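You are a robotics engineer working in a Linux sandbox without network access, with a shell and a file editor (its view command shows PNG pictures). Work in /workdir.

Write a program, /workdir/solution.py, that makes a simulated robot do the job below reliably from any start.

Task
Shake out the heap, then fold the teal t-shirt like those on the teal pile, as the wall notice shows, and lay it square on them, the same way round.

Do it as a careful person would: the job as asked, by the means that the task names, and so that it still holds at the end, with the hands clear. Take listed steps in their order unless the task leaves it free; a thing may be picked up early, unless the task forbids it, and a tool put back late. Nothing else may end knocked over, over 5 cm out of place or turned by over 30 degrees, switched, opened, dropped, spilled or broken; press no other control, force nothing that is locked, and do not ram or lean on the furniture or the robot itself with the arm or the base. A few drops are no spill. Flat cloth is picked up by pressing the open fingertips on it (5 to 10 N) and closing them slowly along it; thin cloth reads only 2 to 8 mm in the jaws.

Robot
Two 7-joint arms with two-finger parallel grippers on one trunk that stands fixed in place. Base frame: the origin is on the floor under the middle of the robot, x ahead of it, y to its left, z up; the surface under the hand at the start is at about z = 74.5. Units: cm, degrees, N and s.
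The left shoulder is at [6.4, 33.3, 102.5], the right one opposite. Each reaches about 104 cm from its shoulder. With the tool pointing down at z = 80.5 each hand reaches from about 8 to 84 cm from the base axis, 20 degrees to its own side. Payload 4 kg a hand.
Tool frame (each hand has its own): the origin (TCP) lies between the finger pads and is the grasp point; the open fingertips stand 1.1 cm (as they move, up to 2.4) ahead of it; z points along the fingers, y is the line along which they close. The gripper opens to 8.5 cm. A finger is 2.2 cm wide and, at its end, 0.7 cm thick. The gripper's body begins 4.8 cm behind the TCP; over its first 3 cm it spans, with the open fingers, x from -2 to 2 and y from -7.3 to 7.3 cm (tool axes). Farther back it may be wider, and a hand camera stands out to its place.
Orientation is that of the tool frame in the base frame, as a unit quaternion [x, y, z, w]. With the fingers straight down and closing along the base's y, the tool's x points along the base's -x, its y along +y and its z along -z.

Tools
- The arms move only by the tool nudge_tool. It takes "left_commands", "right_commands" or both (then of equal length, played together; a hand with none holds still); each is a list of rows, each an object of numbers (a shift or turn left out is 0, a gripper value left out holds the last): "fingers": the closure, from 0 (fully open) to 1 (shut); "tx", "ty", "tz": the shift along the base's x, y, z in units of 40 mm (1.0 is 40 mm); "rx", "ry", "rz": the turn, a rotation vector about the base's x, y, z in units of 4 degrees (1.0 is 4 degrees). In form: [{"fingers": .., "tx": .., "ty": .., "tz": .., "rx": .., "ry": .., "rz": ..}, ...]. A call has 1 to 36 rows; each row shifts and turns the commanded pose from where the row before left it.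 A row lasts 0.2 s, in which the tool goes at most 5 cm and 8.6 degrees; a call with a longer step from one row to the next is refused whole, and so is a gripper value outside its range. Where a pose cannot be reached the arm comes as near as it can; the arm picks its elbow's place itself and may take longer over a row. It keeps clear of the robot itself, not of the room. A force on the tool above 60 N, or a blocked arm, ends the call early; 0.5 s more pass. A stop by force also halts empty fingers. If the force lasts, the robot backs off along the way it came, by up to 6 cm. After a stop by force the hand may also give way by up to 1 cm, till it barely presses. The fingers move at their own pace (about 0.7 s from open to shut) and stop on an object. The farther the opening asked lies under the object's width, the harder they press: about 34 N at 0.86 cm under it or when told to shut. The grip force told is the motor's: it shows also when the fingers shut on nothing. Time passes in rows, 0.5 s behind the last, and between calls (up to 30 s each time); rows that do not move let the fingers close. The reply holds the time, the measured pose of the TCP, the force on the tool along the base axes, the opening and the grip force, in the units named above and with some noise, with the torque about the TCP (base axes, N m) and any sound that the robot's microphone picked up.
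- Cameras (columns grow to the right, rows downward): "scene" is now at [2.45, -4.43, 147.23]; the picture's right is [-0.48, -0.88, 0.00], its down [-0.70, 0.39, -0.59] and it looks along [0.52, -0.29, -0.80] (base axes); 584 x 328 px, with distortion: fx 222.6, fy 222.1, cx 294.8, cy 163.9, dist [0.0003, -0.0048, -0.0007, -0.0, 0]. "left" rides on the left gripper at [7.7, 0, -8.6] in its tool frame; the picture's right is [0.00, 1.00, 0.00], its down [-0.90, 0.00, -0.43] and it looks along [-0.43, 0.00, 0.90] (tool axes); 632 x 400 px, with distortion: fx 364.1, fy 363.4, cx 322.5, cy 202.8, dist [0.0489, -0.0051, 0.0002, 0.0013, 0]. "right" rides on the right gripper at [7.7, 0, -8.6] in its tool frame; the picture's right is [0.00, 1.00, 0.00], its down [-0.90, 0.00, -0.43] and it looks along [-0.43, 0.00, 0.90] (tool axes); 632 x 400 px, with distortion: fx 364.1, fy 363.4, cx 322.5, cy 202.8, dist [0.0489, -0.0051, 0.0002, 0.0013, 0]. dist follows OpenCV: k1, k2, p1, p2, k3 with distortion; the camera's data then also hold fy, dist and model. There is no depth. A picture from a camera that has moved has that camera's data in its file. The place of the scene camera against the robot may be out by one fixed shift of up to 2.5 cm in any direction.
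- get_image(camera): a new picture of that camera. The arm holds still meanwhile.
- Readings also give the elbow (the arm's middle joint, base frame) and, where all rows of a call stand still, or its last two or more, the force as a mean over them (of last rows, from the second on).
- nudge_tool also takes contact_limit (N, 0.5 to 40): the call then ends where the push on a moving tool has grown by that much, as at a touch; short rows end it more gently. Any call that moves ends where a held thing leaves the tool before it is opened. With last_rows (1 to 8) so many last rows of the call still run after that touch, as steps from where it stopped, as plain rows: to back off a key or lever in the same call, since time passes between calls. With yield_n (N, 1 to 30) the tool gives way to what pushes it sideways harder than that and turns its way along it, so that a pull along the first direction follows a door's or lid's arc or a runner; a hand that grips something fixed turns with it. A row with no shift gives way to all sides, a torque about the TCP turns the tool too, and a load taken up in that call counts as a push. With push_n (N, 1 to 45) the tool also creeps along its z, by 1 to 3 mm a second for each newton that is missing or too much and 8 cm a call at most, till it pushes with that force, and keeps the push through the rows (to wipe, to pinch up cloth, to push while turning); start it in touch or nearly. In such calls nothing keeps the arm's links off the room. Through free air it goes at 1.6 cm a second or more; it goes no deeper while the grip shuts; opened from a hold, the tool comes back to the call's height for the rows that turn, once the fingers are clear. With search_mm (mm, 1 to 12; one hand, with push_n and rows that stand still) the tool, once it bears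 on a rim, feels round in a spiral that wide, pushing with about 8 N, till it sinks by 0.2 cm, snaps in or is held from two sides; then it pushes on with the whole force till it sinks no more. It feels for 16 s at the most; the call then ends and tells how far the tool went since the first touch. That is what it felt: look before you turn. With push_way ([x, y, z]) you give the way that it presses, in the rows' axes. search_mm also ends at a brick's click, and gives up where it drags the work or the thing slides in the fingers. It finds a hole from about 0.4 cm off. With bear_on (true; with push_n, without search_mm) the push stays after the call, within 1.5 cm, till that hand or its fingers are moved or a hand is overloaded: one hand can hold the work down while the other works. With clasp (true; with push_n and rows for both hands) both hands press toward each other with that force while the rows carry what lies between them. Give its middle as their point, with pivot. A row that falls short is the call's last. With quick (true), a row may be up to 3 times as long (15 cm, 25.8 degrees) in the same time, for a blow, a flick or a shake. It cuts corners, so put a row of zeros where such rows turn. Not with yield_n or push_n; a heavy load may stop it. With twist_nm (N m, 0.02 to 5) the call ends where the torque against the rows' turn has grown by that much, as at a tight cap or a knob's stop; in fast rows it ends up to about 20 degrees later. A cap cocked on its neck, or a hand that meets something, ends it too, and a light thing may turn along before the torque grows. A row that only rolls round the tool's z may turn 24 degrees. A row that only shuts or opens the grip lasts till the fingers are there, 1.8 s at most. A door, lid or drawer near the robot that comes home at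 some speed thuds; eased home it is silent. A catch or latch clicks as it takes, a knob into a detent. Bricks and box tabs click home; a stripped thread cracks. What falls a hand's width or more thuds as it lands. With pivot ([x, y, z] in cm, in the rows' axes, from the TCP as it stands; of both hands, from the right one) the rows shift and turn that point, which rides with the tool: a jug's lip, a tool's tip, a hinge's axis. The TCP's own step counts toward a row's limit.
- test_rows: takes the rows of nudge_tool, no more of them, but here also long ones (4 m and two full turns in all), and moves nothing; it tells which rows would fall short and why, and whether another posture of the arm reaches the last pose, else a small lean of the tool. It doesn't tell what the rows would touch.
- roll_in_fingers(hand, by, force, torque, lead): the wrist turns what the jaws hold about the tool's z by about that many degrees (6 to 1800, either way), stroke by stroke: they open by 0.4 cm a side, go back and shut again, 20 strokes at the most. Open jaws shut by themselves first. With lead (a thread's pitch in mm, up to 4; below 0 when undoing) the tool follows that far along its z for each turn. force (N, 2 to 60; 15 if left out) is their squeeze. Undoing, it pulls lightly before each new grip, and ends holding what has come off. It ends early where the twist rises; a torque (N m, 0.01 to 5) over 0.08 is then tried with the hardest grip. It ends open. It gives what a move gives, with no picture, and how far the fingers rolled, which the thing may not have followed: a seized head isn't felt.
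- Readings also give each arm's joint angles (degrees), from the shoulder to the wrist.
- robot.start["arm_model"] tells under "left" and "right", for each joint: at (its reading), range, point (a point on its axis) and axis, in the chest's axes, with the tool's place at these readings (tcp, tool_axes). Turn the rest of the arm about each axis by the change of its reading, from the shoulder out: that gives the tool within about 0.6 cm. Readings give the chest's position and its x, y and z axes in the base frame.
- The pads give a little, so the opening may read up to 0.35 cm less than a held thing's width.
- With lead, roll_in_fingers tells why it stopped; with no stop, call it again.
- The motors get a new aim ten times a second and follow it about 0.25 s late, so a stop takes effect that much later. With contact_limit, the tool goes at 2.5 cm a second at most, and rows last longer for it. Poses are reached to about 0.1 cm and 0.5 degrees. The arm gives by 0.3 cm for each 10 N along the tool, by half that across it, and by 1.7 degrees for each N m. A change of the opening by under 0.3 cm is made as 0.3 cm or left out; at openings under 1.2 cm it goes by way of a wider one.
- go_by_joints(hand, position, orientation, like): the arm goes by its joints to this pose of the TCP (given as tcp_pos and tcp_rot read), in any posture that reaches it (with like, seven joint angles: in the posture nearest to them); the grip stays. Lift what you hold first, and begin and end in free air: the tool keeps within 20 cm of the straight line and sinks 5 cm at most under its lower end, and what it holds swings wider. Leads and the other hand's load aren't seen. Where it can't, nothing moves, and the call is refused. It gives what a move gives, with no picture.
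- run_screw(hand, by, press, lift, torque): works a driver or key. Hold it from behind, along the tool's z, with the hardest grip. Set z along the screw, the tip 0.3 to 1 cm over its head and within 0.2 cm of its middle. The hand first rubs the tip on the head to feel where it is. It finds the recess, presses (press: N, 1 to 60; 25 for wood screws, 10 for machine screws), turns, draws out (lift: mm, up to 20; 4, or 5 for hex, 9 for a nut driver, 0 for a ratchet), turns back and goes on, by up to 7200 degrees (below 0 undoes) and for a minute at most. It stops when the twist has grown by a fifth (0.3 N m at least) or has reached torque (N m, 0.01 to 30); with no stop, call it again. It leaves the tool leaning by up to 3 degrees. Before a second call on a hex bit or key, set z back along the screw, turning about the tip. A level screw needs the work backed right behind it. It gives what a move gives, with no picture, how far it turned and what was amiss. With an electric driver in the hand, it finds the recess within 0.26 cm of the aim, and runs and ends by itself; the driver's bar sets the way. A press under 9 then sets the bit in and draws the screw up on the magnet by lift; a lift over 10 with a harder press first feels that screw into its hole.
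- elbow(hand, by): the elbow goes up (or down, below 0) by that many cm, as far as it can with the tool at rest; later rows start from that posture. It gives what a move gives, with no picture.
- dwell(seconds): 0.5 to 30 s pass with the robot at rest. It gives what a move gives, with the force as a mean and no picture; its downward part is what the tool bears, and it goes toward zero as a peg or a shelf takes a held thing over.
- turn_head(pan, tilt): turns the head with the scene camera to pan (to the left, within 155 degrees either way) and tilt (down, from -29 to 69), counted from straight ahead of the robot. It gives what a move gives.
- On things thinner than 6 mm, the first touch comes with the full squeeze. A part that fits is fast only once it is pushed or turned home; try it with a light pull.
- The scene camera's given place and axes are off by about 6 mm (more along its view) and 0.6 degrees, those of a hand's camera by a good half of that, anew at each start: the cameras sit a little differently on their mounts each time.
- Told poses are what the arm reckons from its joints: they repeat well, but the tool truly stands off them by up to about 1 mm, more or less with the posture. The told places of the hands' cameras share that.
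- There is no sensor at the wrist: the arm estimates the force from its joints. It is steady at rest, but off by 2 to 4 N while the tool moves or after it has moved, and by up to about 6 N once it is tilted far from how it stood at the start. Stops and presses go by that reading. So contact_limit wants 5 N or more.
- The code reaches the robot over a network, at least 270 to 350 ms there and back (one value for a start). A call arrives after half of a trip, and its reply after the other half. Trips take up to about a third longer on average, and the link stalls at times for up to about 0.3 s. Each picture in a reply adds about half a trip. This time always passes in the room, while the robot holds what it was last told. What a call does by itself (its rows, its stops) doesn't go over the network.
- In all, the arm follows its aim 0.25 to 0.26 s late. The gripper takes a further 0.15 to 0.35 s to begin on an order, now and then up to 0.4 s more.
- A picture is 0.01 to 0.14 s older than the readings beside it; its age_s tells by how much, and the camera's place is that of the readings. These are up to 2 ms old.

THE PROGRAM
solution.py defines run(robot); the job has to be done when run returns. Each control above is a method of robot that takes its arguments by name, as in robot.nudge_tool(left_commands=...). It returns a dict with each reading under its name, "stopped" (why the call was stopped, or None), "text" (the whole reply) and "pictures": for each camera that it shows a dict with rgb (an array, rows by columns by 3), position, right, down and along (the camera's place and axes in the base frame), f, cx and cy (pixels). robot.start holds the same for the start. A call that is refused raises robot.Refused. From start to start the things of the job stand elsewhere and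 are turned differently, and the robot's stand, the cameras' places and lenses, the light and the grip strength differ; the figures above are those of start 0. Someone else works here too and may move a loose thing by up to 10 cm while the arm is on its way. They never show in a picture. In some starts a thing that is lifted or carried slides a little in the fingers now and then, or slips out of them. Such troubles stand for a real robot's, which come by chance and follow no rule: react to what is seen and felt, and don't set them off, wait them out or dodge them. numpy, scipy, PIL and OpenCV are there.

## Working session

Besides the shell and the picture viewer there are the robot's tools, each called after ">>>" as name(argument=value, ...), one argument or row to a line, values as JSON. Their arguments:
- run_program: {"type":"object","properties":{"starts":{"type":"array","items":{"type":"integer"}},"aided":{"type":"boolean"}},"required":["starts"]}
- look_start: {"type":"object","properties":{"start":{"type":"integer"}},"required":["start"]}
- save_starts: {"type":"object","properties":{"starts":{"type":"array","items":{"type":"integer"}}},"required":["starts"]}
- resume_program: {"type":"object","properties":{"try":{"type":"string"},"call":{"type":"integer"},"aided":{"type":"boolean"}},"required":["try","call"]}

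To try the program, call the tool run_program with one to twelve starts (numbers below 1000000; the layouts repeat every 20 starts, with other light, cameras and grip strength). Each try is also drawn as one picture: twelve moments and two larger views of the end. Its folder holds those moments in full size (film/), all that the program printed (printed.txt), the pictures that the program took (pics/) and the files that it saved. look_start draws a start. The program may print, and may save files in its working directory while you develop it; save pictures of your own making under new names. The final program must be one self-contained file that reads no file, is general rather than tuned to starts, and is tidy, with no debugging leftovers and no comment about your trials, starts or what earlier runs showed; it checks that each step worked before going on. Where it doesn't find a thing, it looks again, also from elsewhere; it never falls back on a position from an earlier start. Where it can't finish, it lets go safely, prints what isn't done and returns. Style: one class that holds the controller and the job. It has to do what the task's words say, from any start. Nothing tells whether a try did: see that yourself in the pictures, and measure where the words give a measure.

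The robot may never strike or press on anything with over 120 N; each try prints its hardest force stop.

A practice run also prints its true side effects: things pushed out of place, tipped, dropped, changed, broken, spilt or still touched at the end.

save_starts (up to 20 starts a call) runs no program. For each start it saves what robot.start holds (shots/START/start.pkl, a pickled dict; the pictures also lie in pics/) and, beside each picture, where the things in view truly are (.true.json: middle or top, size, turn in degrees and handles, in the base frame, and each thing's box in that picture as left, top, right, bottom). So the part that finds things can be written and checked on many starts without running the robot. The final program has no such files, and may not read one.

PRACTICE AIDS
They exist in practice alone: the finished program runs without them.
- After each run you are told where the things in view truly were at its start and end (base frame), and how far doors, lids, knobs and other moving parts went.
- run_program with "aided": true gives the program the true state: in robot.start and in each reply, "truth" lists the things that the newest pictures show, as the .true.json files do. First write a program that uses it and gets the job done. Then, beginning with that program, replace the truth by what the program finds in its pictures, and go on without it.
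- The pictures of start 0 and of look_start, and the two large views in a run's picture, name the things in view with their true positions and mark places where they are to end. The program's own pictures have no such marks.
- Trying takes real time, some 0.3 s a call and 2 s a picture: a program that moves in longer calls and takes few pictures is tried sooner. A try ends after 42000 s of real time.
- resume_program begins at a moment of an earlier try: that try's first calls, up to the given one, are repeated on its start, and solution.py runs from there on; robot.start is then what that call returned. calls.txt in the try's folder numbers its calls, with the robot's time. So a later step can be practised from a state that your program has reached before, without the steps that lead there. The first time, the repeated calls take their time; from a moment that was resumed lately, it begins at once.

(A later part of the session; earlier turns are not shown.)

View /workdir/dev/o.png

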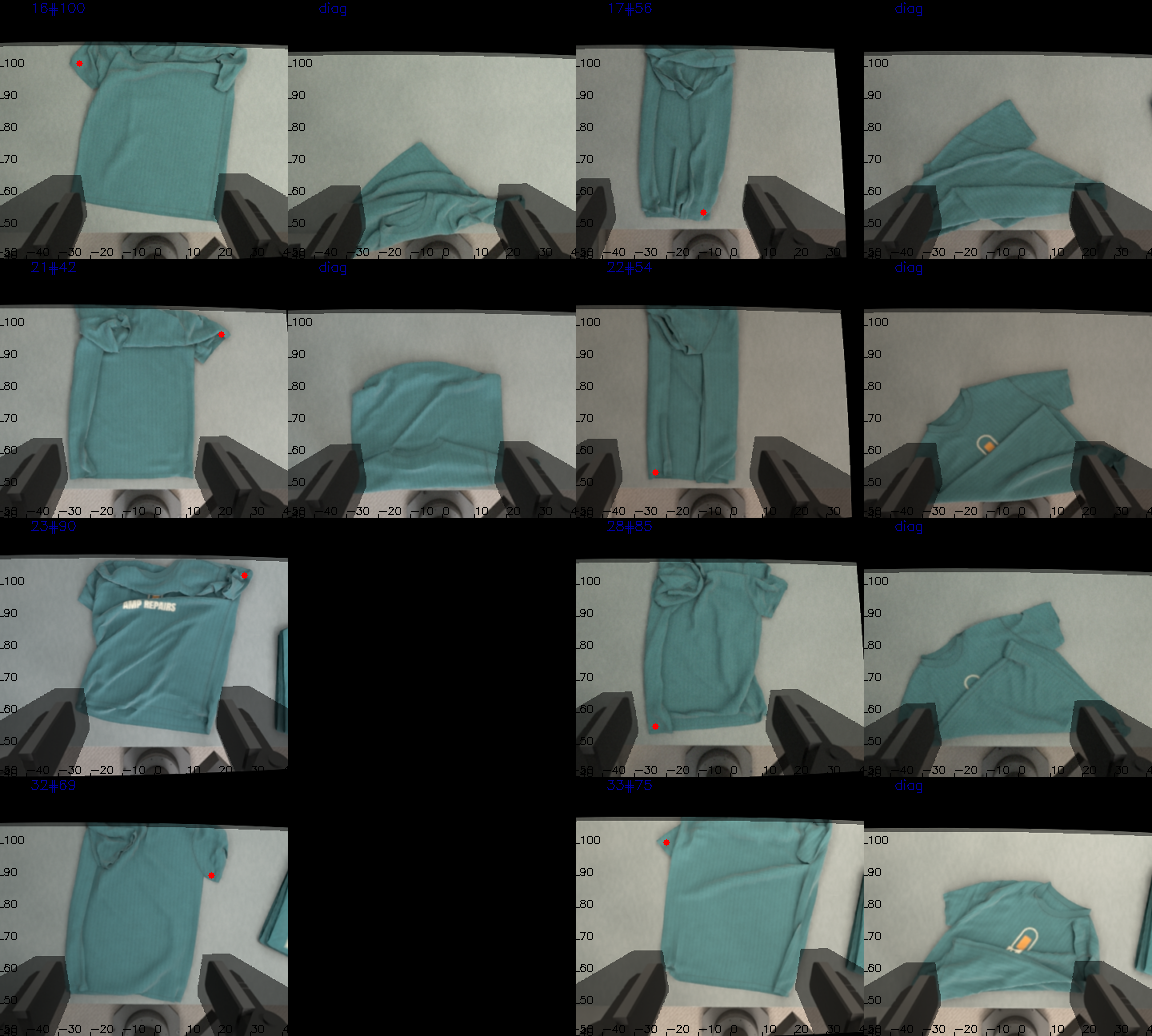

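```bash
cd /workdir; wc -l dev/src/*.py
```

```text
  338 dev/src/a_base.py
  150 dev/src/b_ctl.py
   51 dev/src/c_grip.py
   73 dev/src/d1_open.py
   93 dev/src/d2_fold.py
   49 dev/src/e_pile.py
   77 dev/src/f_stack.py
   76 dev/src/g_job.py
    4 dev/src/z_run.py
  911 total
```

```bash
cd /workdir/dev; cat src/a_base.py src/b_ctl.py src/c_grip.py
```

```text
"""Shake out the teal t-shirt, fold it as the wall notice shows and lay it on the pile.

Places are given in the table's frame: u runs to the right along the table, v away from the
robot and z up from its top, in cm. A *frame* is (u, v, turn) of a thing lying on the table.
A *pose* of a hand is (u, v, z) of its shut fingertips, their lean from straight down toward
u and v, and the heading of the hand's camera, in degrees.

Only the right hand reaches the pile, and it takes two hands to lay the folded shirt down flat.
So the pile is slid to where both reach, and slid back with the shirt on it.
"""
import re
from types import SimpleNamespace

import cv2
import numpy as np
from scipy import ndimage
from scipy.spatial.transform import Rotation
from scipy.stats import siegelslopes

L, R = "left", "right"
AXES = np.array([[-1, -1, 0], [1, -1, 0], [0, 0, 2 ** .5]]) / 2 ** .5   # u, v, z in the base frame
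ORIGIN = np.array([0, 0, 74.5])
NEAR_EDGE, BACK_EDGE = 48.6, 120.5
SHOULDER = {L: AXES @ ([6.4, 33.3, 102.5] - ORIGIN), R: AXES @ ([6.4, -33.3, 102.5] - ORIGIN)}
UPPER_ARM, FOREARM, HAND, FINGERTIP = 42.08, 31.44, 33.35, 2.4
ELBOW_ROLL = {L: -8, R: -18}            # the third joint's angle in the posture that the arms keep
OPEN, EMPTY = 8.5, 0.15                 # openings: widest, and less than any cloth reads

PARKED = np.array([-28, 38, 16, 1, 15, 85])      # the left hand's pose when it is not needed

# One half of the flat shirt, from the middle of its hem, and the size of a folded one.
HEM, PIT, CUFF, TIP = (25, 0), (25.3, 40), (30, 38.8), (37, 50.5)
SLEEVE_TOP, SHOULDER_END, NECK, NAPE = (30, 56.3), (20.5, 61.2), (7.4, 65.8), (2.5, 64.1)
WIDTH, LENGTH, PILE_TOP = 28.6, 36.0, 3.9
STRIP = 27.8                            # the width with the sides in; the last fold spreads it

OPENED = np.array([-3, 53, -6])         # the frame in which the shirt is laid out to be looked over
LAID = np.array([-12, 53, 0])           # the frame in which it is laid out for folding
PACKAGE = np.array([-22.5, 72.5, 9])    # the frame from which the folded shirt is turned over
ATTEMPTS, LAYS = 4, 5

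SIDE_Z, SIDE_STROKE, SIDE_OPEN, TIP_BITE = (2., 2.8), 4.5, 2.2, 1.
HEM_END, HEM_HEIGHT, HEM_STROKE, HEM_OPEN = 73.7, 3, 3.5, 2.2
FLIP_CORNER, FLIP_ROLL, FLIP_TURN, FLIP_TOP, FLIP_HEIGHT, FLIP_STROKE, FLIP_OPEN, FLIP_FAR = 45, 90, 80, 10.5, 6.8, 4.5, 2.2, 24
FLIP_TIMING = .1, .3, .66, .92, 1
LANDING = np.array([1.5, -2, 6])        # how the turned shirt lies against the mirror image of its grips

# The map that pictures are drawn onto.
PIXELS = 4.0
MAP_U, MAP_V = np.meshgrid(np.arange(-66, 104, 1 / PIXELS), np.arange(36, 121, 1 / PIXELS))
MAP_CORNER = np.array([MAP_U[0, 0], MAP_V[0, 0]])


def unit(azimuth):
    angle = np.radians(azimuth)
    return np.stack([np.cos(angle), np.sin(angle)], -1)


def bearing(way):
    return np.degrees(np.arctan2(way[..., 1], way[..., 0]))


def place(frame, points):
    """Where points given in a frame (or in each of many frames) lie on the table."""
    frame, points = np.asarray(frame, float), np.asarray(points, float)
    if frame.ndim > 1 and points.ndim > 1:
        frame = frame[:, None]
    turn = frame[..., 2]
    return frame[..., :2] + points[..., :1] * unit(turn) + points[..., 1:] * unit(turn + 90)


def within(frame, points):
    """Points on the table, as seen from a frame."""
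    return place([0, 0, -frame[2]], np.asarray(points) - frame[:2])


def outline(corners, side=1, step=1.0):
    """Evenly spaced points and their outward normals along an anticlockwise polyline."""
    corners = np.array(corners, float)
    run = np.r_[0, np.cumsum(np.linalg.norm(np.diff(corners, axis=0), axis=1))]
    marks = np.arange(step / 2, run[-1], step)
    points = np.stack([np.interp(marks, run, corners[:, k]) for k in (0, 1)], 1)
    normals = unit(bearing(np.gradient(points, axis=0)) - 90)
    return np.stack([points, normals]) * [side, 1]


# ---------------------------------------------------------------- poses of the hands

def pose(at, height, azimuth=90.0, tilt=0.0, heading=None):
    """Fingertips over `at`, leaning by `tilt` toward `azimuth`."""
    return np.r_[at[:2], height, tilt * unit(azimuth), azimuth if heading is None else heading]


def shifted(p, way=(0, 0), up=0.0):
    return p + np.r_[way, up, 0, 0, 0]


def attitude(p):
    """The tool's axes (as columns) in the table's frame."""
    p = np.asarray(p)
    lean = Rotation.from_rotvec(np.radians(np.stack([p[..., 4], -p[..., 3], 0 * p[..., 3]], -1)))
    down = Rotation.from_euler("xz", np.stack([0 * p[..., 5] + 180, p[..., 5]], -1), degrees=True)
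    return (lean * down).as_matrix()


def pose_from(tips, axes, near):
    """The pose of these tool axes, with its heading unwound to lie near `near`."""
    lean = np.degrees(np.arccos(np.clip(-axes[2, 2], -1, 1))) * unit(bearing(axes[:, 2]))
    heading = -bearing((attitude(np.r_[tips, lean, 0]).T @ axes)[:, 0])
    return np.r_[tips, lean, (heading - near + 180) % 360 - 180 + near]


def pointing(lean):
    tilt = np.radians(np.linalg.norm(lean, axis=-1, keepdims=True))
    return np.concatenate([np.sin(tilt) * unit(bearing(lean)), -np.cos(tilt)], -1)


def strain(hand, tips, way):
    """How far the elbow and the wrist go beyond their easy range with the fingers along `way`."""
    wrist = np.asarray(tips) - HAND * way - SHOULDER[hand]
    out = np.hypot(wrist[..., 0], wrist[..., 1])
    span = np.hypot(out, wrist[..., 2])
    elbow = np.arccos(np.clip((span ** 2 - UPPER_ARM ** 2 - FOREARM ** 2) / (2 * UPPER_ARM * FOREARM), -1, 1))
    slope = np.arctan2(out, wrist[..., 2]) + elbow \
        - np.arctan2(FOREARM * np.sin(elbow), UPPER_ARM + FOREARM * np.cos(elbow))
    outward = (way[..., :2] * wrist[..., :2]).sum(-1) / out
    bend = np.degrees(np.arccos(np.clip(np.sin(slope) * outward + np.cos(slope) * way[..., 2], -1, 1)))
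    bend *= np.sign(np.cos(slope) * outward - np.sin(slope) * way[..., 2])
    excess = [20 * (span - 71.2), 6 * (np.degrees(elbow) - 141), 3 * (10 - bend), 3 * (bend - 105), 3 * (12 - out)]
    return np.maximum(excess, 0).sum(0)


def eased(hand, p):
    """The pose, leaning more or less where the arm needs it."""
    way = p[3:5] + 8 * unit(bearing(p[:2] - SHOULDER[hand][:2]))
    more = np.arange(-60, 100, .5)
    leans = p[3:5] + more[:, None] * unit(bearing(way))
    return np.r_[p[:3], leans[np.argmin(np.abs(more) + strain(hand, p[:3], pointing(leans)))], p[5]]


def fingertip_retreat(gap):
    """How far open fingertips stand behind shut ones."""
    return 1.3 * (gap / OPEN) ** 2.6


def stance(hand, at, closing, gap, height=0.0, scoop=0.0, pitch=0.0, heading=None, firm=False):
    """A reachable pose whose lower fingertip rests at `height`, the jaws' middle over `at`.

    The jaws close along azimuth `closing` (if `firm`, exactly; else the tips are kept level
    instead). They lean by `scoop` that way, and by about `pitch` toward the camera's heading.
    """
    wanted = bearing(at - SHOULDER[hand][:2]) if heading is None else heading
    square = closing + 90 + 180 * np.round((wanted - closing - 90) / 180)
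    swing, bank = ([0.], np.arange(-10, 11, 2.)) if firm else (np.arange(-60, 61, 2.), [0.])
    swing, bank, nod = (g.ravel() for g in np.meshgrid(swing, bank, np.arange(-30, 66, 1.)))
    sideways = (bank + scoop) * np.sign(unit(closing) @ unit(square + 90))
    axes = Rotation.from_euler("yxz", np.c_[nod, 180 + sideways, square + swing], degrees=True).as_matrix()
    cost = np.abs(swing) + 1.5 * np.abs(bank) + .7 * np.abs(nod - pitch)
    axes = axes[np.argmin(cost + strain(hand, np.r_[at, height + 1], axes[:, :, 2]))]
    tips = np.r_[at, height] + fingertip_retreat(gap) * axes[:, 2]
    tips[:2] += .8 * np.clip(4 * axes[2, 0], -1, 1) * axes[:2, 0]
    tips[2] += 1.1 * abs(axes[2, 0]) + (gap / 2 + .7) * abs(axes[2, 1])
    return pose_from(tips, axes, square)


def abreast(near, far, span):
    """The far hand's poses, each moved along v until it is `span` from the near hand's."""
    near, far = np.array(near), np.array(far)
    far[:, 1] = near[:, 1] + np.sqrt(span ** 2 - (far[:, 0] - near[:, 0]) ** 2 - (far[:, 2] - near[:, 2]) ** 2)
    return {L: near, R: far}


def arc(start, end, rise):
    """Waypoints that carry a held edge over from one pose to another."""
    shape = (.1, .4), (.4, 1), (.6, 1), (.88, .5), (1, 0)
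    return [shifted(start + (end - start) * share, up=rise * part) for share, part in shape]


# ---------------------------------------------------------------- pictures

def project(picture, points):
    """Pixel places of points given in the table's frame."""
    camera = np.array([picture[k] for k in ("right", "down", "along")], float)
    seen = (points @ AXES + ORIGIN - np.array(picture["position"], float)) @ camera.T
    x, y = (seen[..., k] / np.maximum(seen[..., 2], 1e-3) for k in (0, 1))
    k1, k2, p1, p2, k3 = picture["dist"]
    r2 = np.minimum(x * x + y * y, 4)
    radial = 1 + k1 * r2 + k2 * r2 ** 2 + k3 * r2 ** 3
    return (picture["f"] * (x * radial + 2 * p1 * x * y + p2 * (r2 + 2 * x * x)) + picture["cx"],
            picture["fy"] * (y * radial + p1 * (r2 + 2 * y * y) + 2 * p2 * x * y) + picture["cy"])


def unhidden(picture, gap):
    """The pixels of a hand's camera that its own fingers leave free."""
    free = np.ones(picture["rgb"].shape[:2], np.float32)
    tip = FINGERTIP + .1 - fingertip_retreat(gap)
    profile = (-.15, tip), (1.2, tip), (-.15, -3), (2.2, -1.5), (4.5, -5)
    for side in (-1, 1):
        finger = np.array([[x, side * (gap / 2 + y), z] for x in (-1.3, 1.3) for y, z in profile])
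        seen = (finger - [7.7, 0, -8.6]) @ np.array([[0, 1, 0], [-.9, 0, -.43], [-.43, 0, .9]]).T
        pixels = seen[:, :2] / seen[:, 2:] * picture["f"] + [picture["cx"], picture["cy"]]
        cv2.fillConvexPoly(free, cv2.convexHull(pixels.astype(np.int32)), 0)
    free[:3] = 0
    return cv2.erode(free, np.ones((9, 9)))


def top_view(picture, gap, height):
    """A hand's picture on the map, for things at this height: what is seen, and what is teal."""
    cols, rows = (a.astype(np.float32) for a in project(picture, np.dstack([MAP_U, MAP_V, 0 * MAP_U + height])))
    rgb = cv2.remap(cv2.GaussianBlur(picture["rgb"].astype(np.float32), (0, 0), .7), cols, rows, cv2.INTER_LINEAR)
    seen = cv2.remap(unhidden(picture, gap), cols, rows, cv2.INTER_LINEAR) > .99
    hue = np.log((rgb[..., 1] + rgb[..., 2]) / 2 + 6) - np.log(rgb[..., 0] + 6)
    on_table = seen & (MAP_V > NEAR_EDGE + 1.5)
    table_hue = min(np.percentile(hue[on_table], 20), .2) if on_table.any() else 0
    teal = ndimage.binary_opening(seen & (hue > table_hue + .2))
    foot = AXES @ (picture["position"] - ORIGIN)
    slant = np.where(seen, np.hypot(MAP_U - foot[0], MAP_V - foot[1]) / foot[2], np.inf)
    return SimpleNamespace(rgb=rgb, seen=seen, teal=teal, slant=slant)


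def merged(views):
    """One map from several, each place taken from the view that looks down on it most steeply."""
    best = np.argmin([view.slant for view in views], axis=0)
    rows, cols = np.indices(best.shape)
    return SimpleNamespace(**{name: np.array([vars(view)[name] for view in views])[best, rows, cols]
                              for name in vars(views[0])})


def patch(view, near, least=40):
    """The patch of cloth nearest to a place, with its rim and the distance from that; or None."""
    away, nearest = ndimage.distance_transform_edt(~view.seen, return_indices=True)
    labels, _ = ndimage.label(ndimage.binary_fill_holes(view.teal[tuple(nearest)] & (away < 6 * PIXELS)))
    large = np.bincount(labels[view.seen], minlength=labels.max() + 1) > least * PIXELS ** 2
    large[0] = False
    if not large.any():
        return None
    mask = labels == labels.flat[np.argmin(np.where(large[labels], np.hypot(MAP_U - near[0], MAP_V - near[1]), 1e9))]
    outside = ndimage.distance_transform_edt(~mask) - ndimage.distance_transform_edt(mask) + mask - .5
    outside = ndimage.gaussian_filter(outside / PIXELS, 1)
    rim = max(cv2.findContours(mask.astype(np.uint8), cv2.RETR_EXTERNAL, cv2.CHAIN_APPROX_NONE)[0], key=len)
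    rim = outline(rim[::-1, 0] / PIXELS + MAP_CORNER, step=.5)[0]
    return SimpleNamespace(
        mask=mask, seen=view.seen.astype(np.float32), outside=outside, slope=np.gradient(outside, 1 / PIXELS)[::-1],
        rim=rim, points=np.c_[MAP_U[mask], MAP_V[mask]], area=mask.sum() / PIXELS ** 2,
        printed=(mask & view.seen & ~view.teal).sum() / PIXELS ** 2)


def sample(field, points):
    cells = (np.asarray(points) - MAP_CORNER) * PIXELS
    return ndimage.map_coordinates(field, [cells[..., 1], cells[..., 0]], order=1, mode="nearest")


def fit(cloth, shape, guesses, tolerance=.8):
    """The frame in which an outline best follows the patch's rim, and the share of it that does."""
    frames = np.atleast_2d(np.array(guesses, float))
    for scale in (4, 3, 2, 2, 1.5, 1, 1, tolerance, tolerance, tolerance, None):
        points = place(frames, shape[0])
        miss, seen = sample(cloth.outside, points), sample(cloth.seen, points) > .9
        slope = np.stack([sample(s, points) for s in cloth.slope], -1)
        alike = seen & ((slope * place(frames * [0, 0, 1], shape[1])).sum(-1) > .3)
        if scale:
            arm = points - frames[:, None, :2]
            rate = np.dstack([slope, np.radians(slope[..., 1] * arm[..., 0] - slope[..., 0] * arm[..., 1])])
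            weight = alike / (1 + (miss / scale) ** 2) ** 2
            normal = np.einsum("gp,gpi,gpj->gij", weight, rate, rate) + np.diag([.2, .2, .02])
            frames = frames - np.linalg.solve(normal, np.einsum("gp,gpi,gp->gi", weight, rate, miss)[..., None])[..., 0]
    share = (alike * np.exp(-(miss / tolerance) ** 2 / 2)).sum(1) / np.maximum(seen.sum(1), .7 * seen.shape[1])
    return frames[np.argmax(share)], share.max()


def edge_along(cloth, start, azimuth, reach):
    """Where a line from inside the patch leaves it, if that is in view; else None."""
    line = start + np.arange(0, reach, .05)[:, None] * unit(azimuth)
    beyond = np.nonzero(sample(cloth.outside, line) > 0)[0]
    if len(beyond) and beyond[0] and sample(cloth.seen, line[beyond[:1]])[0] > .9:
        return line[beyond[0]]
    return None


def fold_line(cloth, frame, side, stations):
    """The frame along a long edge of the patch, and how far anything sticks out beyond it."""
    edge = [edge_along(cloth, place(frame, [0, y]), frame[2] + 90 - 90 * side, 45) for y in stations]
    edge = [point for point in edge if point is not None]
    if len(edge) < len(stations) / 2:
        raise RuntimeError("the shirt's edge is not in view")
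    across, along = within(frame, edge).T
    slope, offset = siegelslopes(across, along)
    line = np.r_[place(frame, [offset, 0]), frame[2] - np.degrees(np.arctan(slope))]
    return line, np.max(side * within(line, edge)[:, 0])


def protrusion(cloth, near=None):
    """The end of the lobe that sticks out most from a heap (near a place), and where it points."""
    depth = -cloth.outside
    radius = min(7, depth.max() - 1)
    beyond = ndimage.distance_transform_edt(depth < radius) / PIXELS
    rim = cloth.rim[(sample(cloth.seen, cloth.rim) > .9) & (cloth.rim[:, 1] > NEAR_EDGE + 2)]
    off = 0 if near is None else np.maximum(np.linalg.norm(rim - near, axis=1) - 8, 0)
    tip = rim[np.argmax(sample(beyond, rim) - off)]
    return tip, outward(cloth, tip)


def outward(cloth, tip):
    """The azimuth in which the patch points at a place on its rim."""
    return bearing(tip - cloth.points[np.linalg.norm(cloth.points - tip, axis=1) < 8].mean(0))


def around(frame, shift, turn):
    """Guesses near a frame, turned about the middle of the shirt's body."""
    middle = np.array([0, 35])
    return [np.r_[place(frame, middle) + [du, dv] - place([0, 0, frame[2] + dt], middle), frame[2] + dt]
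            for du in (-shift, 0, shift) for dv in (-shift, 0, shift) for dt in (-turn, 0, turn)]


def sleeve(side):
    """The outline of one sleeve, on to beyond the neck."""
    beyond = np.array([NAPE, NECK, np.add(NECK, SHOULDER_END) / 2]) * [-1, 1]
    return outline([CUFF, TIP, SLEEVE_TOP, SHOULDER_END, NECK, NAPE, *beyond], side)


def flank(side):
    return outline([(10, 0), HEM, (PIT[0], PIT[1] - 5)], side)


def sleeve_top(frame, side):
    """The grip on the upper edge of a sleeve that lies in this frame."""
    return dict(at=place(frame, [29 * side, 53.3]), closing=frame[2] - 15 * side, gap=5.5, pitch=10)


def box(cloth):
    """The frame and the size of the upright rectangle that a folded shirt fills."""
    def spans(turn, share):
        return np.percentile(place([0, 0, -turn], cloth.rim), [share, 100 - share], axis=0)
    turn = min(np.arange(-40, 40, .5), key=lambda t: np.prod(np.diff(spans(t, 4), axis=0)))
    low, high = np.c_[spans(turn, 9)[:, 0], spans(turn, 1.5)[:, 1]]
    return np.r_[place([0, 0, turn], (low + high) / 2), turn], high - low


class ShirtFolder:
    """Drives the two arms and does the job. A step that goes wrong raises RuntimeError."""

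    def __init__(self, robot):
        self.robot = robot
        self.reading = robot.start
        self.poses = {}                 # where each hand will be once the queued rows have run
        self.rows = []                  # per row: hand -> (pose, opening or None)
        self.pile = None                # the pile's frame when last seen
        self.home = None                # the pile's own frame, while it stands elsewhere
        self.package = None             # the folded shirt's frame and size
        self.end = None                 # a place near which an end of the shirt was left
        self.stacked = False            # whether the shirt may lie on the pile
        for hand in (L, R):
            self.resync(hand)

    # ------------------------------------------------------------ moving

    def measured(self, hand):
        """The place of the hand's TCP and its axes, in the base frame."""
        return np.array(self.reading[hand + "_tcp_pos"]), Rotation.from_quat(self.reading[hand + "_tcp_rot"]).as_matrix()

    def resync(self, hand):
        tcp, axes = self.measured(hand)
        tips = AXES @ (tcp + FINGERTIP * axes[:, 2] - ORIGIN)
        self.poses[hand] = pose_from(tips, AXES @ axes, self.poses[hand][5] if hand in self.poses else 90)

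    def gap(self, hand):
        return self.reading[hand + "_finger_gap"]

    def holds(self, hand):
        return EMPTY < self.gap(hand) < 1.4

    def go(self, paths, step=4.8, turn=8.0, gaps=None):
        """Queue a joint move of the hands through their waypoints (or to a single pose)."""
        paths = {hand: list(np.atleast_2d(path)) for hand, path in paths.items()}
        count = max(map(len, paths.values()))
        fine, effort = {}, 1e-9
        for hand, path in paths.items():
            path = [self.poses[hand]] * (count + 1 - len(path)) + path
            between = [eased(hand, p) for a, b in zip(path, path[1:]) for p in np.linspace(a, b, 17)[1:]]
            fine[hand] = np.array(path[:1] + between)
            axes = attitude(fine[hand])
            shifts = np.linalg.norm(np.diff(fine[hand][:, :3] - FINGERTIP * axes[:, :, 2], axis=0), axis=1)
            turns = np.degrees(Rotation.from_matrix(axes[1:] @ axes[:-1].transpose(0, 2, 1)).magnitude())
            effort = np.maximum(effort, np.maximum(shifts / step, turns / turn))
            self.poses[hand] = fine[hand][-1]
        run = np.r_[0, np.cumsum(effort)]
        for mark in np.linspace(0, run[-1], int(np.ceil(run[-1])) + 1)[1:]:
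            self.rows.append({hand: (np.array([np.interp(mark, run, column) for column in fine[hand].T]),
                                     (gaps or {}).get(hand)) for hand in paths})

    def creep(self, gaps, count, way=(0, 0), up=.05):
        """Queue rows that barely move, while the fingers go to these openings."""
        for _ in range(count):
            for hand in gaps:
                self.poses[hand] = shifted(self.poses[hand], way, up)
            self.rows.append({hand: (self.poses[hand], gap) for hand, gap in gaps.items()})

    def commands(self, hand, rows, longest):
        tcp, axes = self.measured(hand)
        commands = []
        for row in rows:
            p, gap = row.get(hand, (None, None))
            shift = turn = np.zeros(3)
            if p is not None:
                aim = AXES.T @ attitude(p)
                shift = p[:3] @ AXES + ORIGIN - FINGERTIP * aim[:, 2] - tcp
                turn = Rotation.from_matrix(aim @ axes.T).as_rotvec(degrees=True)
                shift = shift * min(1, 4.98 * longest / (np.linalg.norm(shift) + 1e-9))
                turn = turn * min(1, 8.55 * longest / (np.linalg.norm(turn) + 1e-9))
                tcp, axes = tcp + shift, Rotation.from_rotvec(turn, degrees=True).as_matrix() @ axes
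            commands.append(dict(zip(("tx", "ty", "tz", "rx", "ry", "rz"), (np.r_[shift, turn] / 4).tolist())))
            if gap is not None:
                commands[-1]["fingers"] = float(1 - gap / OPEN)
        return commands

    def play(self, closing=(), **options):
        """Run the queued rows, and check that the hands got there and kept what they held."""
        rows, self.rows = self.rows, []
        while rows:
            part = rows[:int(np.ceil(len(rows) / np.ceil(len(rows) / 36)))]
            hands = [hand for hand in (L, R) if any(hand in row for row in part)]
            self.reading = self.robot.nudge_tool(
                **{hand + "_commands": self.commands(hand, part, 3 if options.get("quick") else 1) for hand in hands},
                **options)
            stop, text = self.reading["stopped"], self.reading["text"]
            row = re.search(r"(?:stopped in|arm can:) row (\d+)", text)
            short = re.search(r"short by ([\d.]+) cm", text)
            trouble = None
            if any(self.gap(hand) < EMPTY for hand in (L, R) if hand not in closing):
                trouble = "the cloth slipped out of the fingers"
            elif "out of reach" in text:
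                trouble = None if row and short and float(short.group(1)) < 2.5 else "a place is out of reach"
            elif stop and "contact_limit" not in options and not (row and "left the tool" in text):
                trouble = f"a move was stopped: {stop}"
            if trouble or "contact_limit" in options:
                for hand in (L, R):
                    self.resync(hand)
                if trouble:
                    raise RuntimeError(trouble)
                return
            rows = rows[max(1, int(row.group(1)) - (not short)) if row else len(part):]

    # ------------------------------------------------------------ looking

    def view(self, hand, height=.4):
        return top_view(self.robot.get_image(camera=hand)["pictures"][hand], self.gap(hand), height)

    def look(self, spots, height=.4, park=True):
        """Bring the right hand over these places, open, and return what its camera sees."""
        views = []
        for spot in np.atleast_2d(spots) - [0, 6]:
            here = self.poses[R]
            azimuth = np.clip(bearing(spot - SHOULDER[R][:2]) + 5, 62, 95)
            paths = {R: [shifted(here, up=max(0, 14 - here[2])), pose(spot, 51, azimuth, 22, 90)]}
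            if park and not np.allclose(self.poses[L], PARKED, atol=2):
                paths[L] = self.aside()
            self.go(paths, gaps={R: OPEN})
            self.play()
            views.append(self.view(R, height))
        for hand in (L, R) if park else (R,):
            self.straighten(hand)
        return merged(views)

    def straighten(self, hand):
        """Bring the elbow high and a little outward, out of the other arm's way."""
        like = np.array(self.reading[hand + "_joint angles"], float)
        roll = ELBOW_ROLL[hand]
        if abs(like[2] - roll) < (12 if hand == L else 20):
            return
        tips, bend = self.poses[hand], np.radians(like[3])
        wrist = (tips[:3] - HAND * pointing(tips[3:5]) - SHOULDER[hand]) @ AXES
        pitch = np.arctan2(np.hypot(*wrist[:2]), wrist[2]) - np.arctan2(np.sin(bend), UPPER_ARM / FOREARM + np.cos(bend))
        swing = np.degrees(np.arctan2(FOREARM * np.sin(bend) * np.sin(np.radians(roll)), np.hypot(*wrist[:2])))
        like[[0, 1, 2, 4]] = bearing(wrist) * (1 if hand == R else -1) + swing, np.degrees(pitch), roll, -roll
        try:
            self.reading = self.robot.go_by_joints(hand=hand, position=list(self.reading[hand + "_tcp_pos"]),
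                                                   orientation=list(self.reading[hand + "_tcp_rot"]), like=like.tolist())
        except self.robot.Refused:
            self.reading = self.robot.elbow(hand=hand, by=20)

    def shirt_in(self, view, near):
        """The patch of cloth nearest to a place, leaving out the pile."""
        across, along = within(self.pile, np.dstack([MAP_U, MAP_V])).transpose(2, 0, 1)
        view.seen &= (across < -WIDTH / 2 - 2) | (across > WIDTH / 2 + 6) | (np.abs(along) > LENGTH / 2 + 4)
        cloth = patch(view, near)
        if cloth is None:
            raise RuntimeError("the shirt is not in view")
        return cloth

    # ------------------------------------------------------------ gripping

    def bear(self, hands, force):
        """Lower or raise fingertips that touch until they press with about this force."""
        for _ in range(5):
            lack = {hand: force - self.reading[hand + "_ft_force"][2] for hand in hands}
            moves = {hand: shifted(self.poses[hand], up=-np.clip(n / 18, -1, .4))
                     for hand, n in lack.items() if abs(n) > 5}
            if not moves:
                return
            self.go(moves)
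            self.play()

    def pinch(self, grips, force=8.0, rise=2.0, sweep=(0, 0)):
        """Press the open fingertips on the cloth and close them; try wider if they come up empty.

        `grips` holds the arguments of each hand's stance.
        """
        for wider in (0, 1.5, 3):
            opening = {hand: grip["gap"] + wider for hand, grip in grips.items()}
            spots = {hand: stance(hand, **{**grip, "gap": opening[hand]}) for hand, grip in grips.items()}
            if wider:
                self.creep(opening, 4)
            else:
                self.go({hand: shifted(p, up=8) for hand, p in spots.items()}, gaps=opening)
            self.go({hand: shifted(p, up=2) for hand, p in spots.items()})
            self.go({hand: shifted(p, up=-force / 25) for hand, p in spots.items()}, step=1.5)
            self.play()
            self.bear(spots, force)
            if np.any(sweep):
                self.go({hand: shifted(self.poses[hand], sweep) for hand in spots}, step=1)
            self.creep(dict.fromkeys(spots, 0), 5, (.03, .03), .02)
            self.go({hand: shifted(self.poses[hand], up=rise + force / 25) for hand in spots})
            self.play(closing=spots)
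            grips = {hand: grip for hand, grip in grips.items() if not self.holds(hand)}
            if not grips:
                return
        raise RuntimeError("the fingers did not get hold of the cloth")

    def release(self, hands, azimuth, stroke=0.0, gap=3.5):
        """Queue: open a little, stroke the held edge out toward `azimuth`, and rise."""
        self.creep(dict.fromkeys(hands, gap), 4, .15 * unit(azimuth), .02)
        if stroke:
            self.go({hand: shifted(self.poses[hand], stroke * unit(azimuth)) for hand in hands}, step=2)
        self.go({hand: shifted(self.poses[hand], up=6) for hand in hands})

    def aside(self):
        """The left hand's way to its place off the table."""
        here = self.poses[L]
        return [np.r_[(here[:2] + PARKED[:2]) / 2, max(here[2], 15), (here[3:] + PARKED[3:]) / 2], PARKED]
```

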